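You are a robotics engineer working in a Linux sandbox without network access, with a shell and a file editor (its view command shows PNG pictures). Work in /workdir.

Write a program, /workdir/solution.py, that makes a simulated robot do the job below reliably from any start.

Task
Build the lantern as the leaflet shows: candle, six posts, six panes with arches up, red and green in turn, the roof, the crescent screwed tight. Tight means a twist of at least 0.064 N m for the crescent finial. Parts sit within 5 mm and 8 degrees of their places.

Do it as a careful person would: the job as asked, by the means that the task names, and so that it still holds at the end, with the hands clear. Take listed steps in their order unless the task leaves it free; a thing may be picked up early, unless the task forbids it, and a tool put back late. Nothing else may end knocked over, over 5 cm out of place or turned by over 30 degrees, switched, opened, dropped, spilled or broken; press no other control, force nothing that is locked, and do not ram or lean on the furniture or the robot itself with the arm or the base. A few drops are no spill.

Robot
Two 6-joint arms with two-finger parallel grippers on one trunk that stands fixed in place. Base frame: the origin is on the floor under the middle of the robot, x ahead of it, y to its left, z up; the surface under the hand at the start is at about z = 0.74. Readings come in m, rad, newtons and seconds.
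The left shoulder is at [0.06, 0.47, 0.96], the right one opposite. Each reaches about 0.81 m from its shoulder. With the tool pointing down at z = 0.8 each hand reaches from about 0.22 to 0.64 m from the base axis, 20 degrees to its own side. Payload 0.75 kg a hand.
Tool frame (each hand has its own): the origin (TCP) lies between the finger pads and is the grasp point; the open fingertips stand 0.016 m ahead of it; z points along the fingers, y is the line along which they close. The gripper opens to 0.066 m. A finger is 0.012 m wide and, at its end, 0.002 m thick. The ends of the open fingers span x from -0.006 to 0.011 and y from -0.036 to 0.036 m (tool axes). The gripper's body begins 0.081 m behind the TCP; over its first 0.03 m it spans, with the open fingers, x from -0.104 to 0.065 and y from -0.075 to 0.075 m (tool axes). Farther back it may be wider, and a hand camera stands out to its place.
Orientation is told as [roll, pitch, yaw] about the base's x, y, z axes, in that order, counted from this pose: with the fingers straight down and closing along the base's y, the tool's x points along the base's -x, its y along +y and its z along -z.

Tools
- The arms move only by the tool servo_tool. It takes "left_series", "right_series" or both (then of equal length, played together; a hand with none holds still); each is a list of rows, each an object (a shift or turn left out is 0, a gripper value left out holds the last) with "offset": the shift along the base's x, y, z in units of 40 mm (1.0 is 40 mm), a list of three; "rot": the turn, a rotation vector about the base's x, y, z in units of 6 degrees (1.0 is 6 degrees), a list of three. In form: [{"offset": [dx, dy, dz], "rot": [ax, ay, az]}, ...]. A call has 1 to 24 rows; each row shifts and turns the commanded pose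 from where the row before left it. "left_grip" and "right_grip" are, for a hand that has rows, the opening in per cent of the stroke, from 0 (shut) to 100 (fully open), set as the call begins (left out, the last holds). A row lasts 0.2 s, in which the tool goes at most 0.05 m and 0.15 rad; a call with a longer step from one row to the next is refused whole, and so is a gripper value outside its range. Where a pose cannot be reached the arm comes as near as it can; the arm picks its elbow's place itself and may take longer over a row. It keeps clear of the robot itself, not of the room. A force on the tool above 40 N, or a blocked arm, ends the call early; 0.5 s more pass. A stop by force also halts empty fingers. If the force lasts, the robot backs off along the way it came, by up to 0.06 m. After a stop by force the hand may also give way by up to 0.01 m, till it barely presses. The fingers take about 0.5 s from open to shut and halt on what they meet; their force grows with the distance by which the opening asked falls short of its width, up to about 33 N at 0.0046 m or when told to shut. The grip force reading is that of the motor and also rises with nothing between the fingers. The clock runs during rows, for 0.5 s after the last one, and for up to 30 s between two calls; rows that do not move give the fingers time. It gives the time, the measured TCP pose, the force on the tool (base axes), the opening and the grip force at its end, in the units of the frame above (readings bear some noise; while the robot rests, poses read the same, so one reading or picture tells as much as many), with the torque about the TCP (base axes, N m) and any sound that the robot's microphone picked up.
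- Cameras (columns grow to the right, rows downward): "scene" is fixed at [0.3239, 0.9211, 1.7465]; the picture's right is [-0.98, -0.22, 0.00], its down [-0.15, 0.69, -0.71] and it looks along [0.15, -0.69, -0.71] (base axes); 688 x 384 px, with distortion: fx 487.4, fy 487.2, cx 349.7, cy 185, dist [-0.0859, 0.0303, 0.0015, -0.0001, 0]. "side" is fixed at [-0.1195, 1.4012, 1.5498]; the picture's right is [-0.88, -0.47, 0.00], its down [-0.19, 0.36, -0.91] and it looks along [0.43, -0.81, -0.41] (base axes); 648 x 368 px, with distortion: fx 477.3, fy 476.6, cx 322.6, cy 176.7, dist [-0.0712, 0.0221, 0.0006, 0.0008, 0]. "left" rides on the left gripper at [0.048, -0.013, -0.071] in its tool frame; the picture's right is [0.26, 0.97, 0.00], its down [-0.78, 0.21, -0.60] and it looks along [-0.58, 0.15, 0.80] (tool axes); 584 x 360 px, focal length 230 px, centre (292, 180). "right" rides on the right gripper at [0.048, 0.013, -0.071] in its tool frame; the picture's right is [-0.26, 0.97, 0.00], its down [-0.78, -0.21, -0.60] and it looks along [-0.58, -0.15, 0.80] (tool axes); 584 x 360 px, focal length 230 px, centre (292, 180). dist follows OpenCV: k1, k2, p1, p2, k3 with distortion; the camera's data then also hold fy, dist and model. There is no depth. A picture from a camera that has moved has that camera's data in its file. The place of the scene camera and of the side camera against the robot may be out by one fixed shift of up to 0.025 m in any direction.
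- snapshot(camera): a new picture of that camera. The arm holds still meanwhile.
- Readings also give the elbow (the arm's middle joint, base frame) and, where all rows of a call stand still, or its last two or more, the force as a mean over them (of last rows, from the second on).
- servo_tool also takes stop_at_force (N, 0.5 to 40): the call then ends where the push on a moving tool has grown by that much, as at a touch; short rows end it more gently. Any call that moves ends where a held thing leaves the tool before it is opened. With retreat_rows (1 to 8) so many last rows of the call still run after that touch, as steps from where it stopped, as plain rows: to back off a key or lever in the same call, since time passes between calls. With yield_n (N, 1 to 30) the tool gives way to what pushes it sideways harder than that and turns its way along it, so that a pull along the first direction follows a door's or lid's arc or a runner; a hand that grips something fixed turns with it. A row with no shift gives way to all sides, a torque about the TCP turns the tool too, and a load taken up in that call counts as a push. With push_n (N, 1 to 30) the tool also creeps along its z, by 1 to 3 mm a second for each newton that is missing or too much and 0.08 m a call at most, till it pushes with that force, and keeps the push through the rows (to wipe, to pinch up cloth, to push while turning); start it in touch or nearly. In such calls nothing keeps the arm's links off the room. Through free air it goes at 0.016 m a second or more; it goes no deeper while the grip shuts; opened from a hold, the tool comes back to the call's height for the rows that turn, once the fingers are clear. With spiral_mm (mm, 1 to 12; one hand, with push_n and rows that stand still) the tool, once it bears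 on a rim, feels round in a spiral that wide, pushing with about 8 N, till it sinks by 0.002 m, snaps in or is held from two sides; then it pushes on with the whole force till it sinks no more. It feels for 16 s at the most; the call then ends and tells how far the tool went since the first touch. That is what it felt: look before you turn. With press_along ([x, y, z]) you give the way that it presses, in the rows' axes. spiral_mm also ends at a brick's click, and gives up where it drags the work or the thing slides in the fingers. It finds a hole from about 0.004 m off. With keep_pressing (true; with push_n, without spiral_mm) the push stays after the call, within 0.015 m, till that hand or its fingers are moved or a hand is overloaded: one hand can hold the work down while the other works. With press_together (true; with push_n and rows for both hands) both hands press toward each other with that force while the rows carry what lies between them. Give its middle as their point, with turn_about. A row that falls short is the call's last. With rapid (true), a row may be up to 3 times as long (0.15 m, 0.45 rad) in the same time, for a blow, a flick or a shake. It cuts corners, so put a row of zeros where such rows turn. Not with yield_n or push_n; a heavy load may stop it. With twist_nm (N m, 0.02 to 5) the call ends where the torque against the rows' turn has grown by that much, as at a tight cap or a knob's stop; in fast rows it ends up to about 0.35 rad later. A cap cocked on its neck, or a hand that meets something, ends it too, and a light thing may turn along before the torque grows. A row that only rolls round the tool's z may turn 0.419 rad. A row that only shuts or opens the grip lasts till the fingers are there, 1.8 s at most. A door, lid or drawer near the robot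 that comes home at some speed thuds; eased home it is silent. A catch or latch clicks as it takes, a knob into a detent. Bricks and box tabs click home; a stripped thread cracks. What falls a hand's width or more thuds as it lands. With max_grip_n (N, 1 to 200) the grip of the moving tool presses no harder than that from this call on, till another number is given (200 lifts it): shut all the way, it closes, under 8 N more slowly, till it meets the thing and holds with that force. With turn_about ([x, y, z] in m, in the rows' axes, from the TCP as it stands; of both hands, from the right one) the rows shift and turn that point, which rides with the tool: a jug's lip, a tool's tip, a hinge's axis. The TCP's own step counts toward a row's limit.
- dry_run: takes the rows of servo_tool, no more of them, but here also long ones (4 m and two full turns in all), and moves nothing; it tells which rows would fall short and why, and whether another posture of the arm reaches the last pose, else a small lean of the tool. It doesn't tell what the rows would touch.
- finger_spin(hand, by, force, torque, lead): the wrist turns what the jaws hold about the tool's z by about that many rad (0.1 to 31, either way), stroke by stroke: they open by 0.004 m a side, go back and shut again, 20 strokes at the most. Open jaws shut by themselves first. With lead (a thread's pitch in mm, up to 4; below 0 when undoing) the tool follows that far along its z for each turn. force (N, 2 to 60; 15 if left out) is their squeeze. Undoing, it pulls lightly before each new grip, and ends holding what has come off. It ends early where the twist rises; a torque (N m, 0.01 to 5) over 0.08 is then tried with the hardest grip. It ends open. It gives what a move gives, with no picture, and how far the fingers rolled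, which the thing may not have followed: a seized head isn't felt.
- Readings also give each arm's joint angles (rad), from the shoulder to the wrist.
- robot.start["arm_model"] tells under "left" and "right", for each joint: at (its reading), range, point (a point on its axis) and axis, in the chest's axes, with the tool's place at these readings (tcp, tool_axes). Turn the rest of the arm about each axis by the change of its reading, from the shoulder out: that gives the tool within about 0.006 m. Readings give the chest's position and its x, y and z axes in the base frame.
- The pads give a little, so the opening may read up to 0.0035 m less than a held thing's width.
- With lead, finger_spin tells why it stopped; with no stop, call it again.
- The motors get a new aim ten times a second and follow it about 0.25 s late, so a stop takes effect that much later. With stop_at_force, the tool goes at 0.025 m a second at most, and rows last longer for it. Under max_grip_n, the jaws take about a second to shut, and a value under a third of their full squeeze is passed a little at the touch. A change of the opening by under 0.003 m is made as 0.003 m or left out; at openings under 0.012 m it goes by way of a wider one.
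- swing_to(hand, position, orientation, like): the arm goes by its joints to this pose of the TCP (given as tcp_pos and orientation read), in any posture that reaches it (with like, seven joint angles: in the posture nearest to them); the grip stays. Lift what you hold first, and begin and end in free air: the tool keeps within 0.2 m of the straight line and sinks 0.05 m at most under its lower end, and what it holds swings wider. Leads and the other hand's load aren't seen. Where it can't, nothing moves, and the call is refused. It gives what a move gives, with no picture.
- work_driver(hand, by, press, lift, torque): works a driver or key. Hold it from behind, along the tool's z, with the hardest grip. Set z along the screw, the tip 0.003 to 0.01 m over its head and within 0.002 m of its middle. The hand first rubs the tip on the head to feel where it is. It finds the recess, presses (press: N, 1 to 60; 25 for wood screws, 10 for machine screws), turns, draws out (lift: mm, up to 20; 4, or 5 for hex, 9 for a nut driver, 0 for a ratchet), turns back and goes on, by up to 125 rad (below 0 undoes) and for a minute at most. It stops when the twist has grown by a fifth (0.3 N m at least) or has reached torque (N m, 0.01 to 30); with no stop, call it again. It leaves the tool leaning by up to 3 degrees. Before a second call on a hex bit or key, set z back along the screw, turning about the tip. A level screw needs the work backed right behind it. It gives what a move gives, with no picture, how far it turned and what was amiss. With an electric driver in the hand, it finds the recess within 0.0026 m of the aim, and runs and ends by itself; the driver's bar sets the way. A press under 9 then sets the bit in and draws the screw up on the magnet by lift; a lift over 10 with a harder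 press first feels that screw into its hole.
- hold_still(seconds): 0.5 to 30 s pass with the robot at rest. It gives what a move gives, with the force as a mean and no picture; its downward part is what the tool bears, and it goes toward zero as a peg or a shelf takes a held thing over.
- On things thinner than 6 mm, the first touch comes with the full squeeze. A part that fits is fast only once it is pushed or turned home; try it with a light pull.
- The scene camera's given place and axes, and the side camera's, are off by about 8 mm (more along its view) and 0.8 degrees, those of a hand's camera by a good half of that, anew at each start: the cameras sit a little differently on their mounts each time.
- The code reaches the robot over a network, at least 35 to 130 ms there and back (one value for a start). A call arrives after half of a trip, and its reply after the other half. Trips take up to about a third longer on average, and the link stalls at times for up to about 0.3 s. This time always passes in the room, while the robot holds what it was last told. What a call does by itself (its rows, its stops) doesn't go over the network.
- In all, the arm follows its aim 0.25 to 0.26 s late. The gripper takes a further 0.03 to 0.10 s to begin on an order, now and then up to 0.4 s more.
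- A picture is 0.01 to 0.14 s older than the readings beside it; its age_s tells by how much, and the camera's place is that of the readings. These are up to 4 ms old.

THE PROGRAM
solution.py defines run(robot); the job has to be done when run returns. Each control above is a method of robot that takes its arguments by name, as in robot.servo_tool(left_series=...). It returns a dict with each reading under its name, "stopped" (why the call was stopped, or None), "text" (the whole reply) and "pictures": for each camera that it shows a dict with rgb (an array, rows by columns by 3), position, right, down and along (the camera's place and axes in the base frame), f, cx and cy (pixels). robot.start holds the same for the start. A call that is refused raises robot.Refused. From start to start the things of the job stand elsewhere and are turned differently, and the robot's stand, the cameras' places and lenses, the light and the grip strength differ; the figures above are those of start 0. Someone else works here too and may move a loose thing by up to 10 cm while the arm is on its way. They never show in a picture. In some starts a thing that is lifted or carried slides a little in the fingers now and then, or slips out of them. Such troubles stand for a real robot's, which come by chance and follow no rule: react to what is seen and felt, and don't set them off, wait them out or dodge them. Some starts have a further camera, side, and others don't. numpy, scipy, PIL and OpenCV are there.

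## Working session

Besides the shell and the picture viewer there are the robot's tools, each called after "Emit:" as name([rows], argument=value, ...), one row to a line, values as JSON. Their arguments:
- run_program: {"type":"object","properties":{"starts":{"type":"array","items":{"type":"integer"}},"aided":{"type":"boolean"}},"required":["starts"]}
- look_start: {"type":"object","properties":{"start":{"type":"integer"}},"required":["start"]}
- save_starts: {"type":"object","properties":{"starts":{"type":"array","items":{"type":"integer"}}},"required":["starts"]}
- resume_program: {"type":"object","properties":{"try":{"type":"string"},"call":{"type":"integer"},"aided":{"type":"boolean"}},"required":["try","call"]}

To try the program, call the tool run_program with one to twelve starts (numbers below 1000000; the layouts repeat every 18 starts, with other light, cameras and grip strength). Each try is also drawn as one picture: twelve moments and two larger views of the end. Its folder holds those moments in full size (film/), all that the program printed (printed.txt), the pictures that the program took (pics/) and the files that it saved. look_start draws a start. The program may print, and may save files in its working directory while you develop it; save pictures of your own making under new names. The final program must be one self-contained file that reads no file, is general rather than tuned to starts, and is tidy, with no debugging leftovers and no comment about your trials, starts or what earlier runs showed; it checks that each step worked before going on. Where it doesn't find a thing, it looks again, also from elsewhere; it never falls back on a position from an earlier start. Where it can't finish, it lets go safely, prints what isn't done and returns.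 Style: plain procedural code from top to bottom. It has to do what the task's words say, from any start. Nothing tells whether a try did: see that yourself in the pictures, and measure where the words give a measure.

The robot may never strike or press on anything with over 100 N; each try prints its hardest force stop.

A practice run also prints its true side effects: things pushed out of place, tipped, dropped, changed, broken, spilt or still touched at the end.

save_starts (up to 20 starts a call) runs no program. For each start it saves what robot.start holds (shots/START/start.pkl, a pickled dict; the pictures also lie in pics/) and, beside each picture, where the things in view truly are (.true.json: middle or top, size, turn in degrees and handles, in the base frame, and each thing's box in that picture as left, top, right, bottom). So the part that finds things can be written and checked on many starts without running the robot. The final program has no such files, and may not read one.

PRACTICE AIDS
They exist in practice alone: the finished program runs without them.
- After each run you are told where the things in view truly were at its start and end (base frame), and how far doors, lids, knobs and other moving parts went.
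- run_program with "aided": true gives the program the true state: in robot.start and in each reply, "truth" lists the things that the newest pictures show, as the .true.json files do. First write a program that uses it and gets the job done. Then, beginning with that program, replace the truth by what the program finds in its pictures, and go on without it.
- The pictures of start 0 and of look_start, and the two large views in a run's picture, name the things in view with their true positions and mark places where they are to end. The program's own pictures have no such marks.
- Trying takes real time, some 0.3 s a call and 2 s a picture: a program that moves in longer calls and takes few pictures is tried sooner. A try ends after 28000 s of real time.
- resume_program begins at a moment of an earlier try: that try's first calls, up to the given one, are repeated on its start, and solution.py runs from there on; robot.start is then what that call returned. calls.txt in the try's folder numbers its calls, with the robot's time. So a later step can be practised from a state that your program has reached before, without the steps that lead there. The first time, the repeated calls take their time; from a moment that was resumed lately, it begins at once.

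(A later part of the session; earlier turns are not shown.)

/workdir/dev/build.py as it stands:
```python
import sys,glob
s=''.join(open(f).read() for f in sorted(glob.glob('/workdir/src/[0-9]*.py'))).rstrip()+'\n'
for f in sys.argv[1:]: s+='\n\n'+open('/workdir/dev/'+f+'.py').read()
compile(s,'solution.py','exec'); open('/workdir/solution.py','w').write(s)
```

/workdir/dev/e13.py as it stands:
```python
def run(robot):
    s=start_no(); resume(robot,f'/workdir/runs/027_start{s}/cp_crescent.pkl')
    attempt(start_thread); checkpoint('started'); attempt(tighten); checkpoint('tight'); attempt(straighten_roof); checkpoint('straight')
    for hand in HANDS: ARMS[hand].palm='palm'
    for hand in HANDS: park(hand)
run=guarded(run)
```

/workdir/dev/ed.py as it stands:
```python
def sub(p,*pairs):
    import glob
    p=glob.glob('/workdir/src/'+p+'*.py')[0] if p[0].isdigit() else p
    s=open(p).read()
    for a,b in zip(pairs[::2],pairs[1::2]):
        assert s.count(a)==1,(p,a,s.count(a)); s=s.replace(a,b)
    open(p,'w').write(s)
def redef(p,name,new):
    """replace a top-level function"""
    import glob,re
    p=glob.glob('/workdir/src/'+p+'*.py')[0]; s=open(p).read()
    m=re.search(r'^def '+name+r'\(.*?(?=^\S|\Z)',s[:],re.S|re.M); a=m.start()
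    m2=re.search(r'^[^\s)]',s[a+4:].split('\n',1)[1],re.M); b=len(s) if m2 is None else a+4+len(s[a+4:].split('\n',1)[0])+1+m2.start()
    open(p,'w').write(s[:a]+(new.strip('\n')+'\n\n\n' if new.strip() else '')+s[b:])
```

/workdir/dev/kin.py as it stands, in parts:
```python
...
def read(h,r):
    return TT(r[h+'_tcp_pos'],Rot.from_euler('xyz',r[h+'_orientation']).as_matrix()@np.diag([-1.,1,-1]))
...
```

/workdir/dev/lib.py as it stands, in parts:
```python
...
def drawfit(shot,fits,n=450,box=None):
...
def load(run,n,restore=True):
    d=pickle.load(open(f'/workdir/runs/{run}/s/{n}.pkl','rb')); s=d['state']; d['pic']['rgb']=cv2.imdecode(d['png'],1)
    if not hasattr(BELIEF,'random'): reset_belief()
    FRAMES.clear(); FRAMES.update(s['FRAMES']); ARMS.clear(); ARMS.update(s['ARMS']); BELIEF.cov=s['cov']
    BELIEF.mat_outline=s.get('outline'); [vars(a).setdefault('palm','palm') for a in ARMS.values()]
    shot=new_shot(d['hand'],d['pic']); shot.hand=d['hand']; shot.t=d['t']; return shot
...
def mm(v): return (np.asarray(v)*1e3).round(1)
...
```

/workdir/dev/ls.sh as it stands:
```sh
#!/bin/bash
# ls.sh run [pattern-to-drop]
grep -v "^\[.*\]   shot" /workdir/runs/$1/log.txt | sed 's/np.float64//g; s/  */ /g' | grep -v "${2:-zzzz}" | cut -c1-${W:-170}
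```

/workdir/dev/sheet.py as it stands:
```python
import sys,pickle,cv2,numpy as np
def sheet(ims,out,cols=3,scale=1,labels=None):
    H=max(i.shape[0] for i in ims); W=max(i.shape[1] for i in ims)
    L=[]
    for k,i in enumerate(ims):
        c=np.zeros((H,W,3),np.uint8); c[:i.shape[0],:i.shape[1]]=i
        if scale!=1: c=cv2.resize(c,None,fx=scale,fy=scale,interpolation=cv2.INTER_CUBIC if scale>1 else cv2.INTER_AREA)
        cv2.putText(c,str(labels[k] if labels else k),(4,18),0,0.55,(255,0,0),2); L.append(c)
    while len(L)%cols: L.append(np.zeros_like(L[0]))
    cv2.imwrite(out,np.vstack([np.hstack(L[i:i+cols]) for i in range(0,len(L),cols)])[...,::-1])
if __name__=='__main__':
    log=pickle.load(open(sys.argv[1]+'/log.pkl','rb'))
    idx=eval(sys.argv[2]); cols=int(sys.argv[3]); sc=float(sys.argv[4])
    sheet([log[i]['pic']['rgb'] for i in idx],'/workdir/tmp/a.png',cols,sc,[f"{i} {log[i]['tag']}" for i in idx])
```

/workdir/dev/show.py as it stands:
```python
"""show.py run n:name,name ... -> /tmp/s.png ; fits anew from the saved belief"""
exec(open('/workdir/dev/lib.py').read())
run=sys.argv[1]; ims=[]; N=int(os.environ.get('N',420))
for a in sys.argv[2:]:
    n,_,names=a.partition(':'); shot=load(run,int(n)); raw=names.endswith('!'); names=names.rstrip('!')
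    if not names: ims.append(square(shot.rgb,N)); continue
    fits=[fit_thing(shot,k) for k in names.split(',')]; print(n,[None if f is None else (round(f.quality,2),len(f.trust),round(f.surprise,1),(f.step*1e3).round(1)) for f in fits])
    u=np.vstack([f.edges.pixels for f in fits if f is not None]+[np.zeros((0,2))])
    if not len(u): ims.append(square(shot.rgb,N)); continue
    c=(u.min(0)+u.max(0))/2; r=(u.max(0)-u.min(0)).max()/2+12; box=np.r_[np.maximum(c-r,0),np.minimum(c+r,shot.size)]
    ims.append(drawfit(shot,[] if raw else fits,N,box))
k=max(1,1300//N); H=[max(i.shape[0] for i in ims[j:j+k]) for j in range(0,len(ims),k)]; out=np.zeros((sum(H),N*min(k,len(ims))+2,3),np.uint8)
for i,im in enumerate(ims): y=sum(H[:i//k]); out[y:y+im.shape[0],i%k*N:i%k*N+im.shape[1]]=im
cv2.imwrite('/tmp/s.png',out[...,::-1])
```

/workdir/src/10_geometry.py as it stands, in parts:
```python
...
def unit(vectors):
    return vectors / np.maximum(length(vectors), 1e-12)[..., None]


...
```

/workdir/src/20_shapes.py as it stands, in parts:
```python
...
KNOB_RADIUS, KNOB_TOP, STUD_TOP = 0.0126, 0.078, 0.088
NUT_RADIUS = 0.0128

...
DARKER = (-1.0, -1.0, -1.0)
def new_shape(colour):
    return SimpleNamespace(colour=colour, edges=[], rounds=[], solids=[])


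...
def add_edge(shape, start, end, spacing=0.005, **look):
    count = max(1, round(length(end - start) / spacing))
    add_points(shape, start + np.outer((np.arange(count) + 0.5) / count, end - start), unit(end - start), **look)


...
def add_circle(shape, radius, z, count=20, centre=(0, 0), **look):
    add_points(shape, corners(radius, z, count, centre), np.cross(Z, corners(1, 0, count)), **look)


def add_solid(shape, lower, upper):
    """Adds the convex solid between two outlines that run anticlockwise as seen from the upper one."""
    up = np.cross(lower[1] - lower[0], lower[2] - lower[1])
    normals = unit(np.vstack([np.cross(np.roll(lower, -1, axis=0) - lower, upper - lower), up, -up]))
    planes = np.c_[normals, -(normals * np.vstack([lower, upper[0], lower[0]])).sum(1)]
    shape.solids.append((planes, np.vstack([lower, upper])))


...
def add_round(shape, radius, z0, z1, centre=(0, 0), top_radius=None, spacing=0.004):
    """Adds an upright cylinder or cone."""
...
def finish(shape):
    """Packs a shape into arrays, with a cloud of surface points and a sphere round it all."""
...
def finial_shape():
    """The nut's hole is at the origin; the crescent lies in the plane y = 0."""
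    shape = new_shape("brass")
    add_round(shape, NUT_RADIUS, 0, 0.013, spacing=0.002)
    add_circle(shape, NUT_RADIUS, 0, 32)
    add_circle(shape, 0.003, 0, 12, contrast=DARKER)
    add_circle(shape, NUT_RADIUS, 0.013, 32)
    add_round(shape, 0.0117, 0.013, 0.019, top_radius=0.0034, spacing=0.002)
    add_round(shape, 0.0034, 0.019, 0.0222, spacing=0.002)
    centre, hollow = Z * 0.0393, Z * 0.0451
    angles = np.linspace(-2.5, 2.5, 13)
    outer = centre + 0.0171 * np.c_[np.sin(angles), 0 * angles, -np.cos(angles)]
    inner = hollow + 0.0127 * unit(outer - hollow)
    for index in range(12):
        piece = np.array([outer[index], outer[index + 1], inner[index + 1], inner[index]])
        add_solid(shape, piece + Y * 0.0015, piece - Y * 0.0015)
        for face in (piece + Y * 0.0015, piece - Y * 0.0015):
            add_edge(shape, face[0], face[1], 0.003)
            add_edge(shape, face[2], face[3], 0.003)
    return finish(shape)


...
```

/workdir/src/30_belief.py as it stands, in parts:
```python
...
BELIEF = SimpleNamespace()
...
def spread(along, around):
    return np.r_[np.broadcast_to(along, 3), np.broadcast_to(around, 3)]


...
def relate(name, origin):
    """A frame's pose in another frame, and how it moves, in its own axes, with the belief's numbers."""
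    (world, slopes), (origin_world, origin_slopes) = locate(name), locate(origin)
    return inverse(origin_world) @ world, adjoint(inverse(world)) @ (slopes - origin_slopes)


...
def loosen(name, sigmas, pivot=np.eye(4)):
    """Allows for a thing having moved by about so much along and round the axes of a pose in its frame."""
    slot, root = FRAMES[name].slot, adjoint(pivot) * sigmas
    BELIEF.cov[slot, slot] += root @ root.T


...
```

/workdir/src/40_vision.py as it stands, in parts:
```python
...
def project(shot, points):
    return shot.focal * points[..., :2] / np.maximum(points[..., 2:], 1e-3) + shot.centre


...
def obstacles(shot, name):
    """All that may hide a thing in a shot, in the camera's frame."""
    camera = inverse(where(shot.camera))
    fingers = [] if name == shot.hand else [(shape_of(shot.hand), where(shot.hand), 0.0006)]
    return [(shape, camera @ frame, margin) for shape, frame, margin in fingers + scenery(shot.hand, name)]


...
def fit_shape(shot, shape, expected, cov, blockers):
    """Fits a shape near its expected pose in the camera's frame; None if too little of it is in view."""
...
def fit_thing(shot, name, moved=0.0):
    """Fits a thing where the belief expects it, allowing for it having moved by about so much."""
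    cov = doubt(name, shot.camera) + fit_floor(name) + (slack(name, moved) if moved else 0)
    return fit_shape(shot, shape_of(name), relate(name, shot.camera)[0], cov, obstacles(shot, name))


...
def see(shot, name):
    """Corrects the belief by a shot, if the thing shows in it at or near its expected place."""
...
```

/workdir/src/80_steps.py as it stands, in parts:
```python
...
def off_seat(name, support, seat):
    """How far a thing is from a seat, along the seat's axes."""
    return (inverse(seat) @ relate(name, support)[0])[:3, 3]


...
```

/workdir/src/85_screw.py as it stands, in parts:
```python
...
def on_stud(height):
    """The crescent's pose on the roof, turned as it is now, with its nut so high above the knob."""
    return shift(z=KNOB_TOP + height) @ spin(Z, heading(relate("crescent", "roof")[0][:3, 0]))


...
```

```bash
cd /workdir; paste <(sed -n '832,860p' runs/027_start2/calls.txt) <(sed -n '832,860p' runs/031_start2/calls.txt); head -4 runs/031_start2/servo.txt; grep right runs/027_start2/servo.txt | tail -4
```

```text
832 1098.0 s snapshot	832 1098.0 s snapshot
833 1098.2 s snapshot	833 1098.2 s snapshot
834 1104.2 s servo_tool	834 1104.2 s servo_tool
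835 1106.3 s servo_tool	835 1106.3 s servo_tool
836 1106.4 s snapshot	836 1106.4 s snapshot
837 1109.2 s servo_tool	837 1109.2 s servo_tool
838 1109.2 s snapshot	838 1109.2 s snapshot
839 1110.2 s servo_tool	839 1110.2 s servo_tool
840 1111.6 s servo_tool	840 1111.6 s servo_tool
841 1112.5 s servo_tool	841 1112.5 s servo_tool
842 1113.5 s servo_tool	842 1113.5 s servo_tool
843 1115.1 s servo_tool	843 1115.1 s servo_tool
844 1115.1 s snapshot	844 1115.1 s snapshot
845 1119.4 s servo_tool	845 1117.9 s servo_tool
846 1122.7 s servo_tool	846 1121.2 s servo_tool
847 1122.7 s snapshot	847 1121.2 s snapshot
848 1127.7 s servo_tool	848 1126.1 s servo_tool
849 1127.7 s snapshot	849 1126.2 s snapshot
850 1128.7 s servo_tool	850 1127.2 s servo_tool
851 1129.7 s servo_tool	851 1128.2 s servo_tool
852 1131.0 s servo_tool	852 1129.5 s servo_tool
853 1132.0 s servo_tool	853 1130.5 s servo_tool
854 1132.9 s servo_tool	854 1131.4 s servo_tool
855 1134.7 s servo_tool	855 1133.2 s servo_tool
856 1134.7 s snapshot	856 1133.2 s snapshot
857 1134.8 s snapshot	857 1133.3 s snapshot
858 1139.4 s servo_tool	858 1137.8 s servo_tool
859 1142.2 s servo_tool	859 1142.1 s servo_tool
860 1142.3 s snapshot	860 1143.9 s servo_tool
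859 left 16 -1.1049 0.2221 1.462 0.2033 0.8967 -0.3941 -1.0991 0.1657 1.4626 0.1984 0.8934 -0.3886 0.0035 -0.0297 0.0013 0.0018 -0.007 -0.0001 0.0 5.9 -12.8 0.2
860 right 17 -0.1007 0.9287 0.7163 0.1645 2.1829 -0.2571 0.757 -0.077 1.7832 0.6375 0.6739 -0.8399 -0.0042 -0.0183 0.0021 0.0049 -0.0051 -0.0028 0.0659 -22.3 2.9 -1.6
861 left 1 -1.1053 0.2195 1.4655 0.2028 0.8975 -0.4018 -1.0991 0.1657 1.4626 0.1984 0.8934 -0.3886 0.0037 -0.0349 -0.0033 -0.0007 -0.0066 0.0051 0.0 6.3 -13.4 1.9
863 right 25 -0.1045 0.9328 0.7102 0.1657 2.1857 -0.2574 0.8508 0.0094 1.6868 -0.0337 1.1113 0.0246 -0.0042 -0.0183 0.0021 0.0049 -0.0051 -0.0028 0.0659 -0.2 0.0 3.2
854 right 1 0.5876 0.3516 1.4894 1.1387 1.1892 -2.1819 0.5925 0.341 1.4833 1.1436 1.1887 -2.1792 0.0015 -0.029 -0.0016 0.0037 -0.0016 0.0013 0.0383 -0.9 -1.2 1.5
855 right 6 0.5106 0.3111 1.4909 1.1188 1.2766 -2.1749 0.5094 0.2607 1.4996 1.12 1.2757 -2.1724 0.0015 -0.029 -0.0016 0.0037 -0.0016 0.0013 0.0383 11.1 7.2 -0.3
858 right 19 0.259 -0.4698 1.7458 -0.0021 1.5046 0.0058 0.2492 -0.4982 1.7566 0.0012 1.5006 0.0037 0.0012 -0.0302 -0.0004 0.0037 -0.0024 0.0007 0.0383 6.8 1.5 5.6
861 right 16 0.6613 0.5639 1.0843 0.8095 1.2491 -1.5419 0.6625 0.5552 1.0787 0.8197 1.2452 -1.5497 -0.0042 -0.0183 0.0021 0.0049 -0.0051 -0.0028 0.0659 -11.6 -9.5 -3.3
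```

```bash
cd /workdir; sed -i 's/cp_crescent/cp_over/' dev/e13.py; python3 dev/build.py hooks e13
```

```text
(no output)
```

Emit:
resume_program(try="027_start2", call=862)

```text
start 2: the program ran to its end; ended at 1420 s after 194 calls; force stops 0; side effects: lantern pane3 on the floor; picture: runs/032_start2/film.png
truly, at the start (base frame, m): lantern base middle [0.546, 0.086, 0.768], turned -87.0 degrees; battery candle middle [0.328, 0.202, 0.785], turned 64.0 degrees; brass post middle [0.311, 0.401, 0.817], turned -92.0 degrees; red pane middle [0.326, -0.087, 0.816], turned -92.0 degrees; brass post middle [0.309, 0.341, 0.817], turned -92.0 degrees; green pane middle [0.401, -0.09, 0.816], turned -92.0 degrees; brass post middle [0.306, 0.281, 0.817], turned -92.0 degrees; red pane middle [0.476, -0.093, 0.816], turned -92.0 degrees; brass post middle [0.371, 0.399, 0.817], turned -92.0 degrees; green pane middle [0.323, -0.172, 0.816], turned -92.0 degrees; brass post middle [0.369, 0.339, 0.817], turned -92.0 degrees; red pane middle [0.397, -0.175, 0.816], turned -92.0 degrees; brass post middle [0.366, 0.279, 0.817], turned -92.0 degrees; green pane middle [0.472, -0.178, 0.816], turned -92.0 degrees; lantern roof middle [0.505, 0.394, 0.796], turned 70.0 degrees; crescent finial middle [0.577, -0.133, 0.761], turned -154.0 degrees
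truly, at the end (base frame, m): lantern base middle [0.353, 0.061, 0.768], turned -69.0 degrees; battery candle middle [0.35, 0.064, 0.8], turned 10.0 degrees; brass post middle [0.328, 0.124, 0.821], turned -129.0 degrees; brass post middle [0.393, 0.114, 0.822], turned -94.0 degrees; green pane middle [0.399, 0.024, 0.82], turned -128.0 degrees; brass post middle [0.42, 0.051, 0.821], turned -99.0 degrees; red pane middle [0.307, 0.098, 0.82], turned -129.0 degrees; brass post middle [0.285, 0.071, 0.821], turned -157.0 degrees; brass post middle [0.31, 0.007, 0.821], turned -177.0 degrees; red pane middle [0.344, 0.005, 0.82], turned 171.0 degrees; brass post middle [0.378, -0.003, 0.821], turned -128.0 degrees; green pane middle [0.362, 0.119, 0.82], turned -9.0 degrees; lantern roof middle [0.353, 0.061, 0.911], turned 51.0 degrees; crescent finial middle [0.353, 0.061, 0.972], turned -26.0 degrees; white post holder middle [0.337, 0.339, 0.765], turned -92.0 degrees
```

```bash
cd /workdir; W=200 bash dev/ls.sh 032_start2 | cut -d']' -f2- | awk '/ turn /{printf "%s/%s ", $2,$3; next} {print}' | head -60
```

```text
 hover [-0.75 0.43 10.29]
 down [-0.94 -0.11 7.26]
 CHECKPOINT started call 881
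 moon 6.9 [-0.33 0. 0.6 0.19 -9.17 -0.78] roof -0.01
0.62/0.06 1.71/0.09 2.7/0.07  moon 6.63 [-0.59 0.26 -0.09 0.18 -3.08 -7.7 ] roof -0.01
0.64/0.09 1.74/0.07 2.69/0.03  moon 6.08 [-0.24 -0.61 0.17 -0.61 1.63 -3.9 ] roof -0.02
0.63/0.02 1.73/0.07 2.7/0.06  moon 5.41 [ 0.46 -1.34 -0.7 -2.54 -3.79 -7.8 ] roof -0.02
0.63/0.05 1.73/0.07 2.7/0.04  moon 4.93 [ 0.43 -0.13 1.13 -4.05 6.02 -4.26] roof -0.02
0.65/0.01 1.75/0.1 2.7/0.08  moon 4.14 [-0.16 0.29 -0.87 5.91 0.12 -4.95] roof -0.15
0.64/0.07 1.75/0.08 2.7/0.07  moon 3.6 [-0.53 0.03 0.34 2.43 -0.02 -6.21] roof -0.16
0.65/0.09 1.75/0.06 2.7/0.09  moon 3.21 [0.47 0.28 0.62 0.09 6.92 0.17] roof -0.17
0.66/0.02 1.76/0.03 2.7/0.05  moon 2.8 [-0.09 -0.46 -0.66 3.34 -1.95 -1.54] roof -0.15
0.66/0.03 1.77/0.05 2.7/0.01  moon 2.55 [ 0.08 0.58 -0.39 2.35 0.08 2.2 ] roof -0.14
0.64/0.01 1.75/0.06 2.69/0.05  moon 2.11 [-0.14 0.51 0.07 2.48 -4.79 0.14] roof -0.13
0.65/0.07 0.8/-0.0 0.96/-0.0 1.13/0.06 1.28/0.06 1.45/0.06 1.61/0.07 1.76/0.03 1.93/0.05 2.09/0.03 2.25/0.03 2.41/0.08 2.56/0.08 2.69/0.14  moon 1.81 [-0.1 -0.78 -0.41 -2.49 -3.91 -3.02] roof -0.16
-0.32/0.1 -0.17/0.32  tight 1.98 -0.19
 CHECKPOINT tight call 1030
 moon 1.89 [ 0.47 0.3 3.23 -2.69 0.33 -1.14] roof -0.19
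 back -0.19 -0.09
 straightened -0.16 0.0
 moon 2.15 [ 0.11 -0.24 -0.13 -0.07 -1.29 -0.46] roof -0.16
 back -0.16 -0.01
 straightened 0.0 -0.0
 CHECKPOINT straight call 1054
```

```bash
cd /workdir; grep "shot" runs/032_start2/log.txt | cut -c14-90 | paste - - | tail -8; N=620 python3 dev/show.py 032_start2 '38:crescent!' '38:crescent,roof' >/dev/null; cat > dev/t36.py <<'E'
exec(open('/workdir/dev/lib.py').read())
shot=load('032_start2',38); f=[fit_thing(shot,k) for k in ('crescent','roof')]
u=f[0].edges.pixels; c=u.mean(0); box=np.r_[c-50,c+50]
cv2.imwrite('/tmp/s.png',np.hstack([drawfit(shot,[],600,box),drawfit(shot,f,600,box)])[...,::-1])
E
python3 dev/t36.py
```

```text
]   shot 36 left roof 0.75/243/s4.0	]   shot 36 left crescent 0.76/116/s1.7
]   shot 37 right roof 0.77/312/s1.1	]   shot 37 right crescent 0.76/74/s0.7
]   shot 38 right base 0.77/148/s0.9	]   shot 38 right roof 0.77/312/s0.9
]   shot 39 left roof 0.77/255/s0.8	]   shot 39 left crescent 0.74/111/s1.4
]   shot 40 right roof 0.77/313/s0.4	]   shot 40 right crescent 0.76/84/s1.2
]   shot 41 left roof 0.77/273/s1.1	]   shot 41 left crescent 0.74/112/s2.3
]   shot 42 right roof 0.73/336/s0.4	]   shot 42 right crescent 0.81/88/s2.8
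]   shot 43 right base 0.77/145/s0.3	]   shot 43 right roof 0.73/330/s0.6
```

View /tmp/s.png

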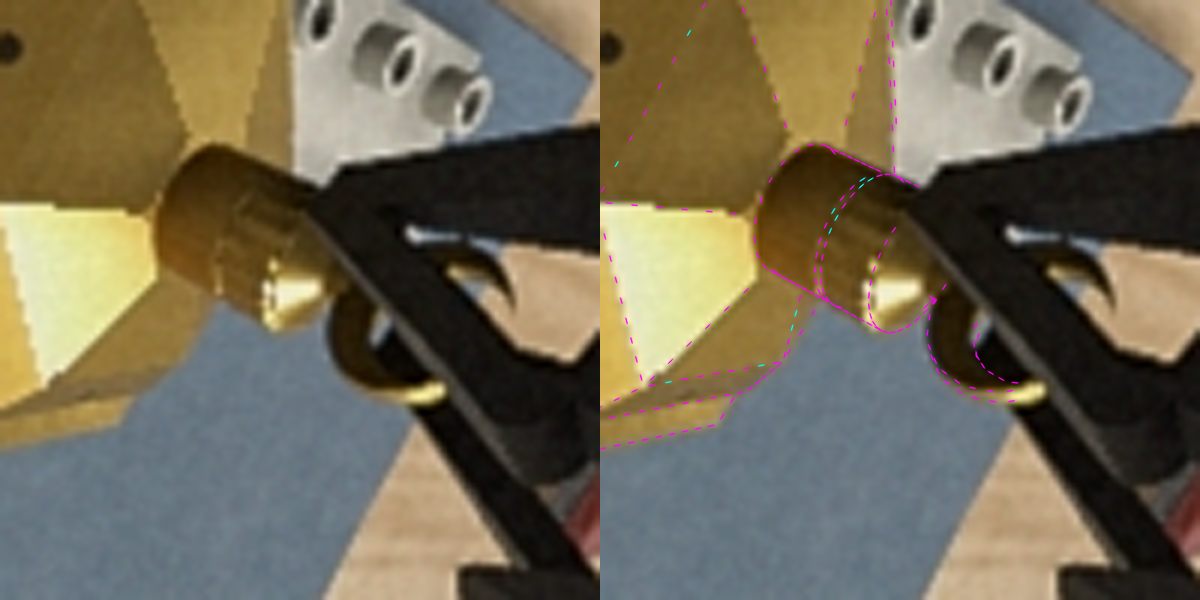

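```bash
cd /workdir; cat > dev/t37.py <<'E'
exec(open('/workdir/dev/lib.py').read())
def make(p):
    R,h,r1,h2,rs,cz,ro,hz,ri,ang=p
    shape = new_shape("brass")
    add_round(shape, R, 0, h, spacing=0.002); add_circle(shape, R, 0, 32); add_circle(shape, 0.003, 0, 12, contrast=DARKER); add_circle(shape, R, h, 32)
    add_round(shape, r1, h, h2, top_radius=rs, spacing=0.002); add_round(shape, rs, h2, cz-ro, spacing=0.002)
    centre, hollow = Z * cz, Z * hz
    angles = np.linspace(-2.5, 2.5, 13); outer = centre + ro * np.c_[np.sin(angles), 0 * angles, -np.cos(angles)]; inner = hollow + ri * unit(outer - hollow)
    for index in range(12):
        piece = np.array([outer[index], outer[index + 1], inner[index + 1], inner[index]]); add_solid(shape, piece + Y * ang, piece - Y * ang)
        for face in (piece + Y * ang, piece - Y * ang): add_edge(shape, face[0], face[1], 0.003); add_edge(shape, face[2], face[3], 0.003)
    return finish(shape)
D=[]
for r,ns in (('027_start2',(1,2,3,4,5,6,9)),('028_start2',(2,4,6,8)),('032_start2',(3,5,7,9,15,21,27,33,37,41,42))):
    for n in ns:
        s=load(r,n); f=fit_thing(s,'crescent',.004)
        if f is not None and f.quality>.7: D.append((s,f.seen,obstacles(s,'crescent')))
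print(len(D))
cov=np.diag(spread(.0006,.015)**2)
def score(p):
    sh=make(p); t=0
    for s,seen,b in D:
        BELIEF.random=np.random.default_rng(0); f=fit_shape(s,sh,seen,cov,b); t+=(f.trust*np.exp(-.5*(f.gaps/.6)**2)).mean()
    return t/len(D)
p=np.array([.0128,.013,.0117,.019,.0034,.0393,.0171,.0451,.0127,.0015]); best=score(p); print(best)
for it in range(3):
    for k in range(10):
        for d in (1,-1):
            q=p.copy(); q[k]+=d*(.0005 if it<2 else .00025)*(.4 if k in (0,9) else 1)
            if k==5: q[7]+=q[5]-p[5]
            sc=score(q)
            if sc>best: p,best=q,sc; break
    print(round(best,4),mm(p),flush=True)
E
time python3 dev/t37.py
```

```text
22
0.5878295282825626
0.6132 [13.  12.5 11.2 19.5  3.4 38.8 17.1 44.6 12.7  1.5]
0.6283 [13.2 12.  11.2 19.5  3.4 38.8 17.1 44.1 12.7  1.5]
0.6319 [13.2 11.7 11.2 19.5  3.4 38.8 17.1 44.1 12.7  1.4]
real	0m14.226s
user	0m14.320s
sys	0m0.100s
```

```bash
cd /workdir; cat > /tmp/p.py <<'E'
exec(open('/workdir/dev/ed.py').read())
sub('20','NUT_RADIUS = 0.0128','NUT_RADIUS, NUT_HEIGHT = 0.0132, 0.0118','add_round(shape, NUT_RADIUS, 0, 0.013, spacing','add_round(shape, NUT_RADIUS, 0, NUT_HEIGHT, spacing','add_circle(shape, NUT_RADIUS, 0.013, 32)','add_circle(shape, NUT_RADIUS, NUT_HEIGHT, 32)',
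'add_round(shape, 0.0117, 0.013, 0.019, top','add_round(shape, 0.0112, NUT_HEIGHT, 0.0195, top','add_round(shape, 0.0034, 0.019, 0.0222,','add_round(shape, 0.0034, 0.0195, 0.0217,','Z * 0.0393, Z * 0.0451','Z * 0.0388, Z * 0.0441')
E
python3 /tmp/p.py; cat > dev/t38.py <<'E'
exec(open('/workdir/dev/lib.py').read())
for r,ns in (('028_start2',(4,5,6)),('032_start2',(3,4,5,6,7,8,9,10,34,35,36,37,41,42))):
    for n in ns:
        s=load(r,n); loosen('crescent',spread((.0005,.0005,.002),.01)); see(s,'roof'); f=fit_thing(s,'crescent'); ok=see(s,'crescent'); print(r,n,s.hand,ok,round(f.quality,2),mm(off_seat('crescent','roof',on_stud(0))))
s=load('032_start2',5); f=[fit_thing(s,k) for k in ('crescent','roof')]
ims=[]
for n in (3,7):
    s=load('032_start2',n); see(s,'roof'); f=[fit_thing(s,k) for k in ('crescent','roof')]; c=project(s,relate('crescent',s.camera)[0][:3,3]); box=np.r_[c-35,c+35]; ims+=[drawfit(s,[],320,box),drawfit(s,f,320,box)]
cv2.imwrite('/tmp/s.png',np.hstack([cv2.resize(i,(320,320)) for i in ims])[...,::-1])
E
python3 dev/t38.py
```

```text
028_start2 4 right True 0.81 [-0.9  0.5 14. ]
028_start2 5 right True 0.78 [ 0.8 -0.1  7.3]
028_start2 6 right True 0.81 [0.6 0.4 7.2]
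032_start2 3 left True 0.82 [ 0.4 -0.3 17.3]
032_start2 4 right True 0.86 [ 0.6  0.  15.4]
032_start2 5 left True 0.82 [-0.7 -0.1  9.6]
032_start2 6 right True 0.84 [-0.7  0.1  7.7]
032_start2 7 left True 0.82 [0.4 0.1 8.2]
032_start2 8 right True 0.83 [ 0.2 -0.   7. ]
032_start2 9 left True 0.79 [-0.3 -0.   8.2]
032_start2 10 right True 0.82 [-0.2  0.1  6.9]
032_start2 34 left True 0.76 [-0.3 -0.1  3.3]
032_start2 35 right True 0.81 [-0.1  0.1  2.2]
032_start2 36 left True 0.78 [ 0.  -0.1  2.5]
032_start2 37 right True 0.78 [-0.2 -0.1  2.1]
032_start2 41 left True 0.77 [-0.2  0.   3.1]
032_start2 42 right True 0.84 [-0.1  0.   1.8]
```

View /tmp/s.png

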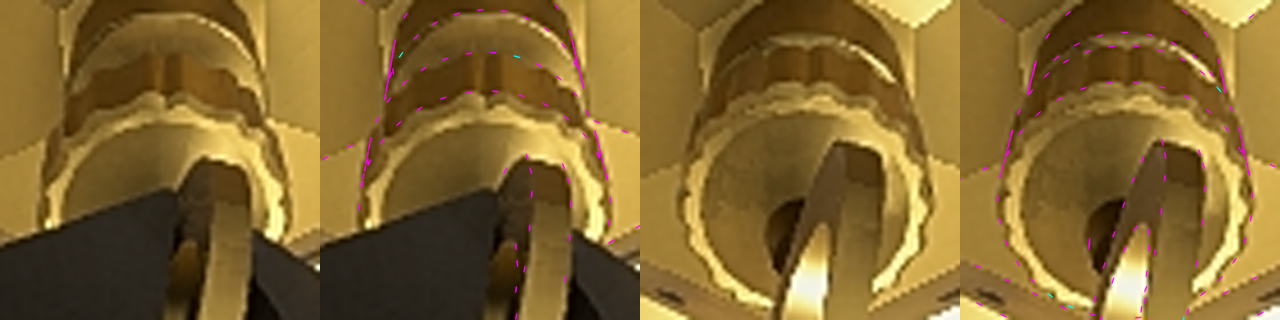

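```bash
cd /workdir; ls; wc -l src/*; ls dev; ls runs | tail -5
```

```text
dev
pics
runs
shots
solution.py
src
start0
tmp
  128 src/10_geometry.py
  303 src/20_shapes.py
  172 src/30_belief.py
  212 src/40_vision.py
  164 src/50_motion.py
  139 src/55_paths.py
   70 src/60_views.py
  230 src/62_search.py
  127 src/65_grips.py
  111 src/70_handling.py
  240 src/80_steps.py
  165 src/85_screw.py
   66 src/90_run.py
 2127 total
__pycache__
build.py
dry.py
dryall.sh
e1.py
e10.py
e11.py
e12.py
e13.py
e14.py
e15.py
e2.py
e3.py
e4.py
e5.py
e6.py
e7.py
e8.py
e9.py
ed.py
ex.py
exh.py
full.py
hooks.py
kin.py
lenses.pkl
lib.py
ls.sh
plot.py
replay.py
setd.py
shape.py
shapefit.py
sheet.py
show.py
sw.py
t1.py
t10.py
t11.py
t12.py
t13.py
t14.py
t15.py
t16.py
t17.py
t18.py
t19.py
t2.py
t20.py
t21.py
t22.py
t23.py
t24.py
t25.py
t26.py
t27.py
t28.py
t29.py
t3.py
t30.py
t31.py
t32.py
t33.py
t34.py
t35.py
t36.py
t37.py
t38.py
t4.py
t5.py
t6.py
t7.py
t8.py
tail.py
vis.py
why.py
zoom.py
028_start2
029_start2
030_start2
031_start2
032_start2
```

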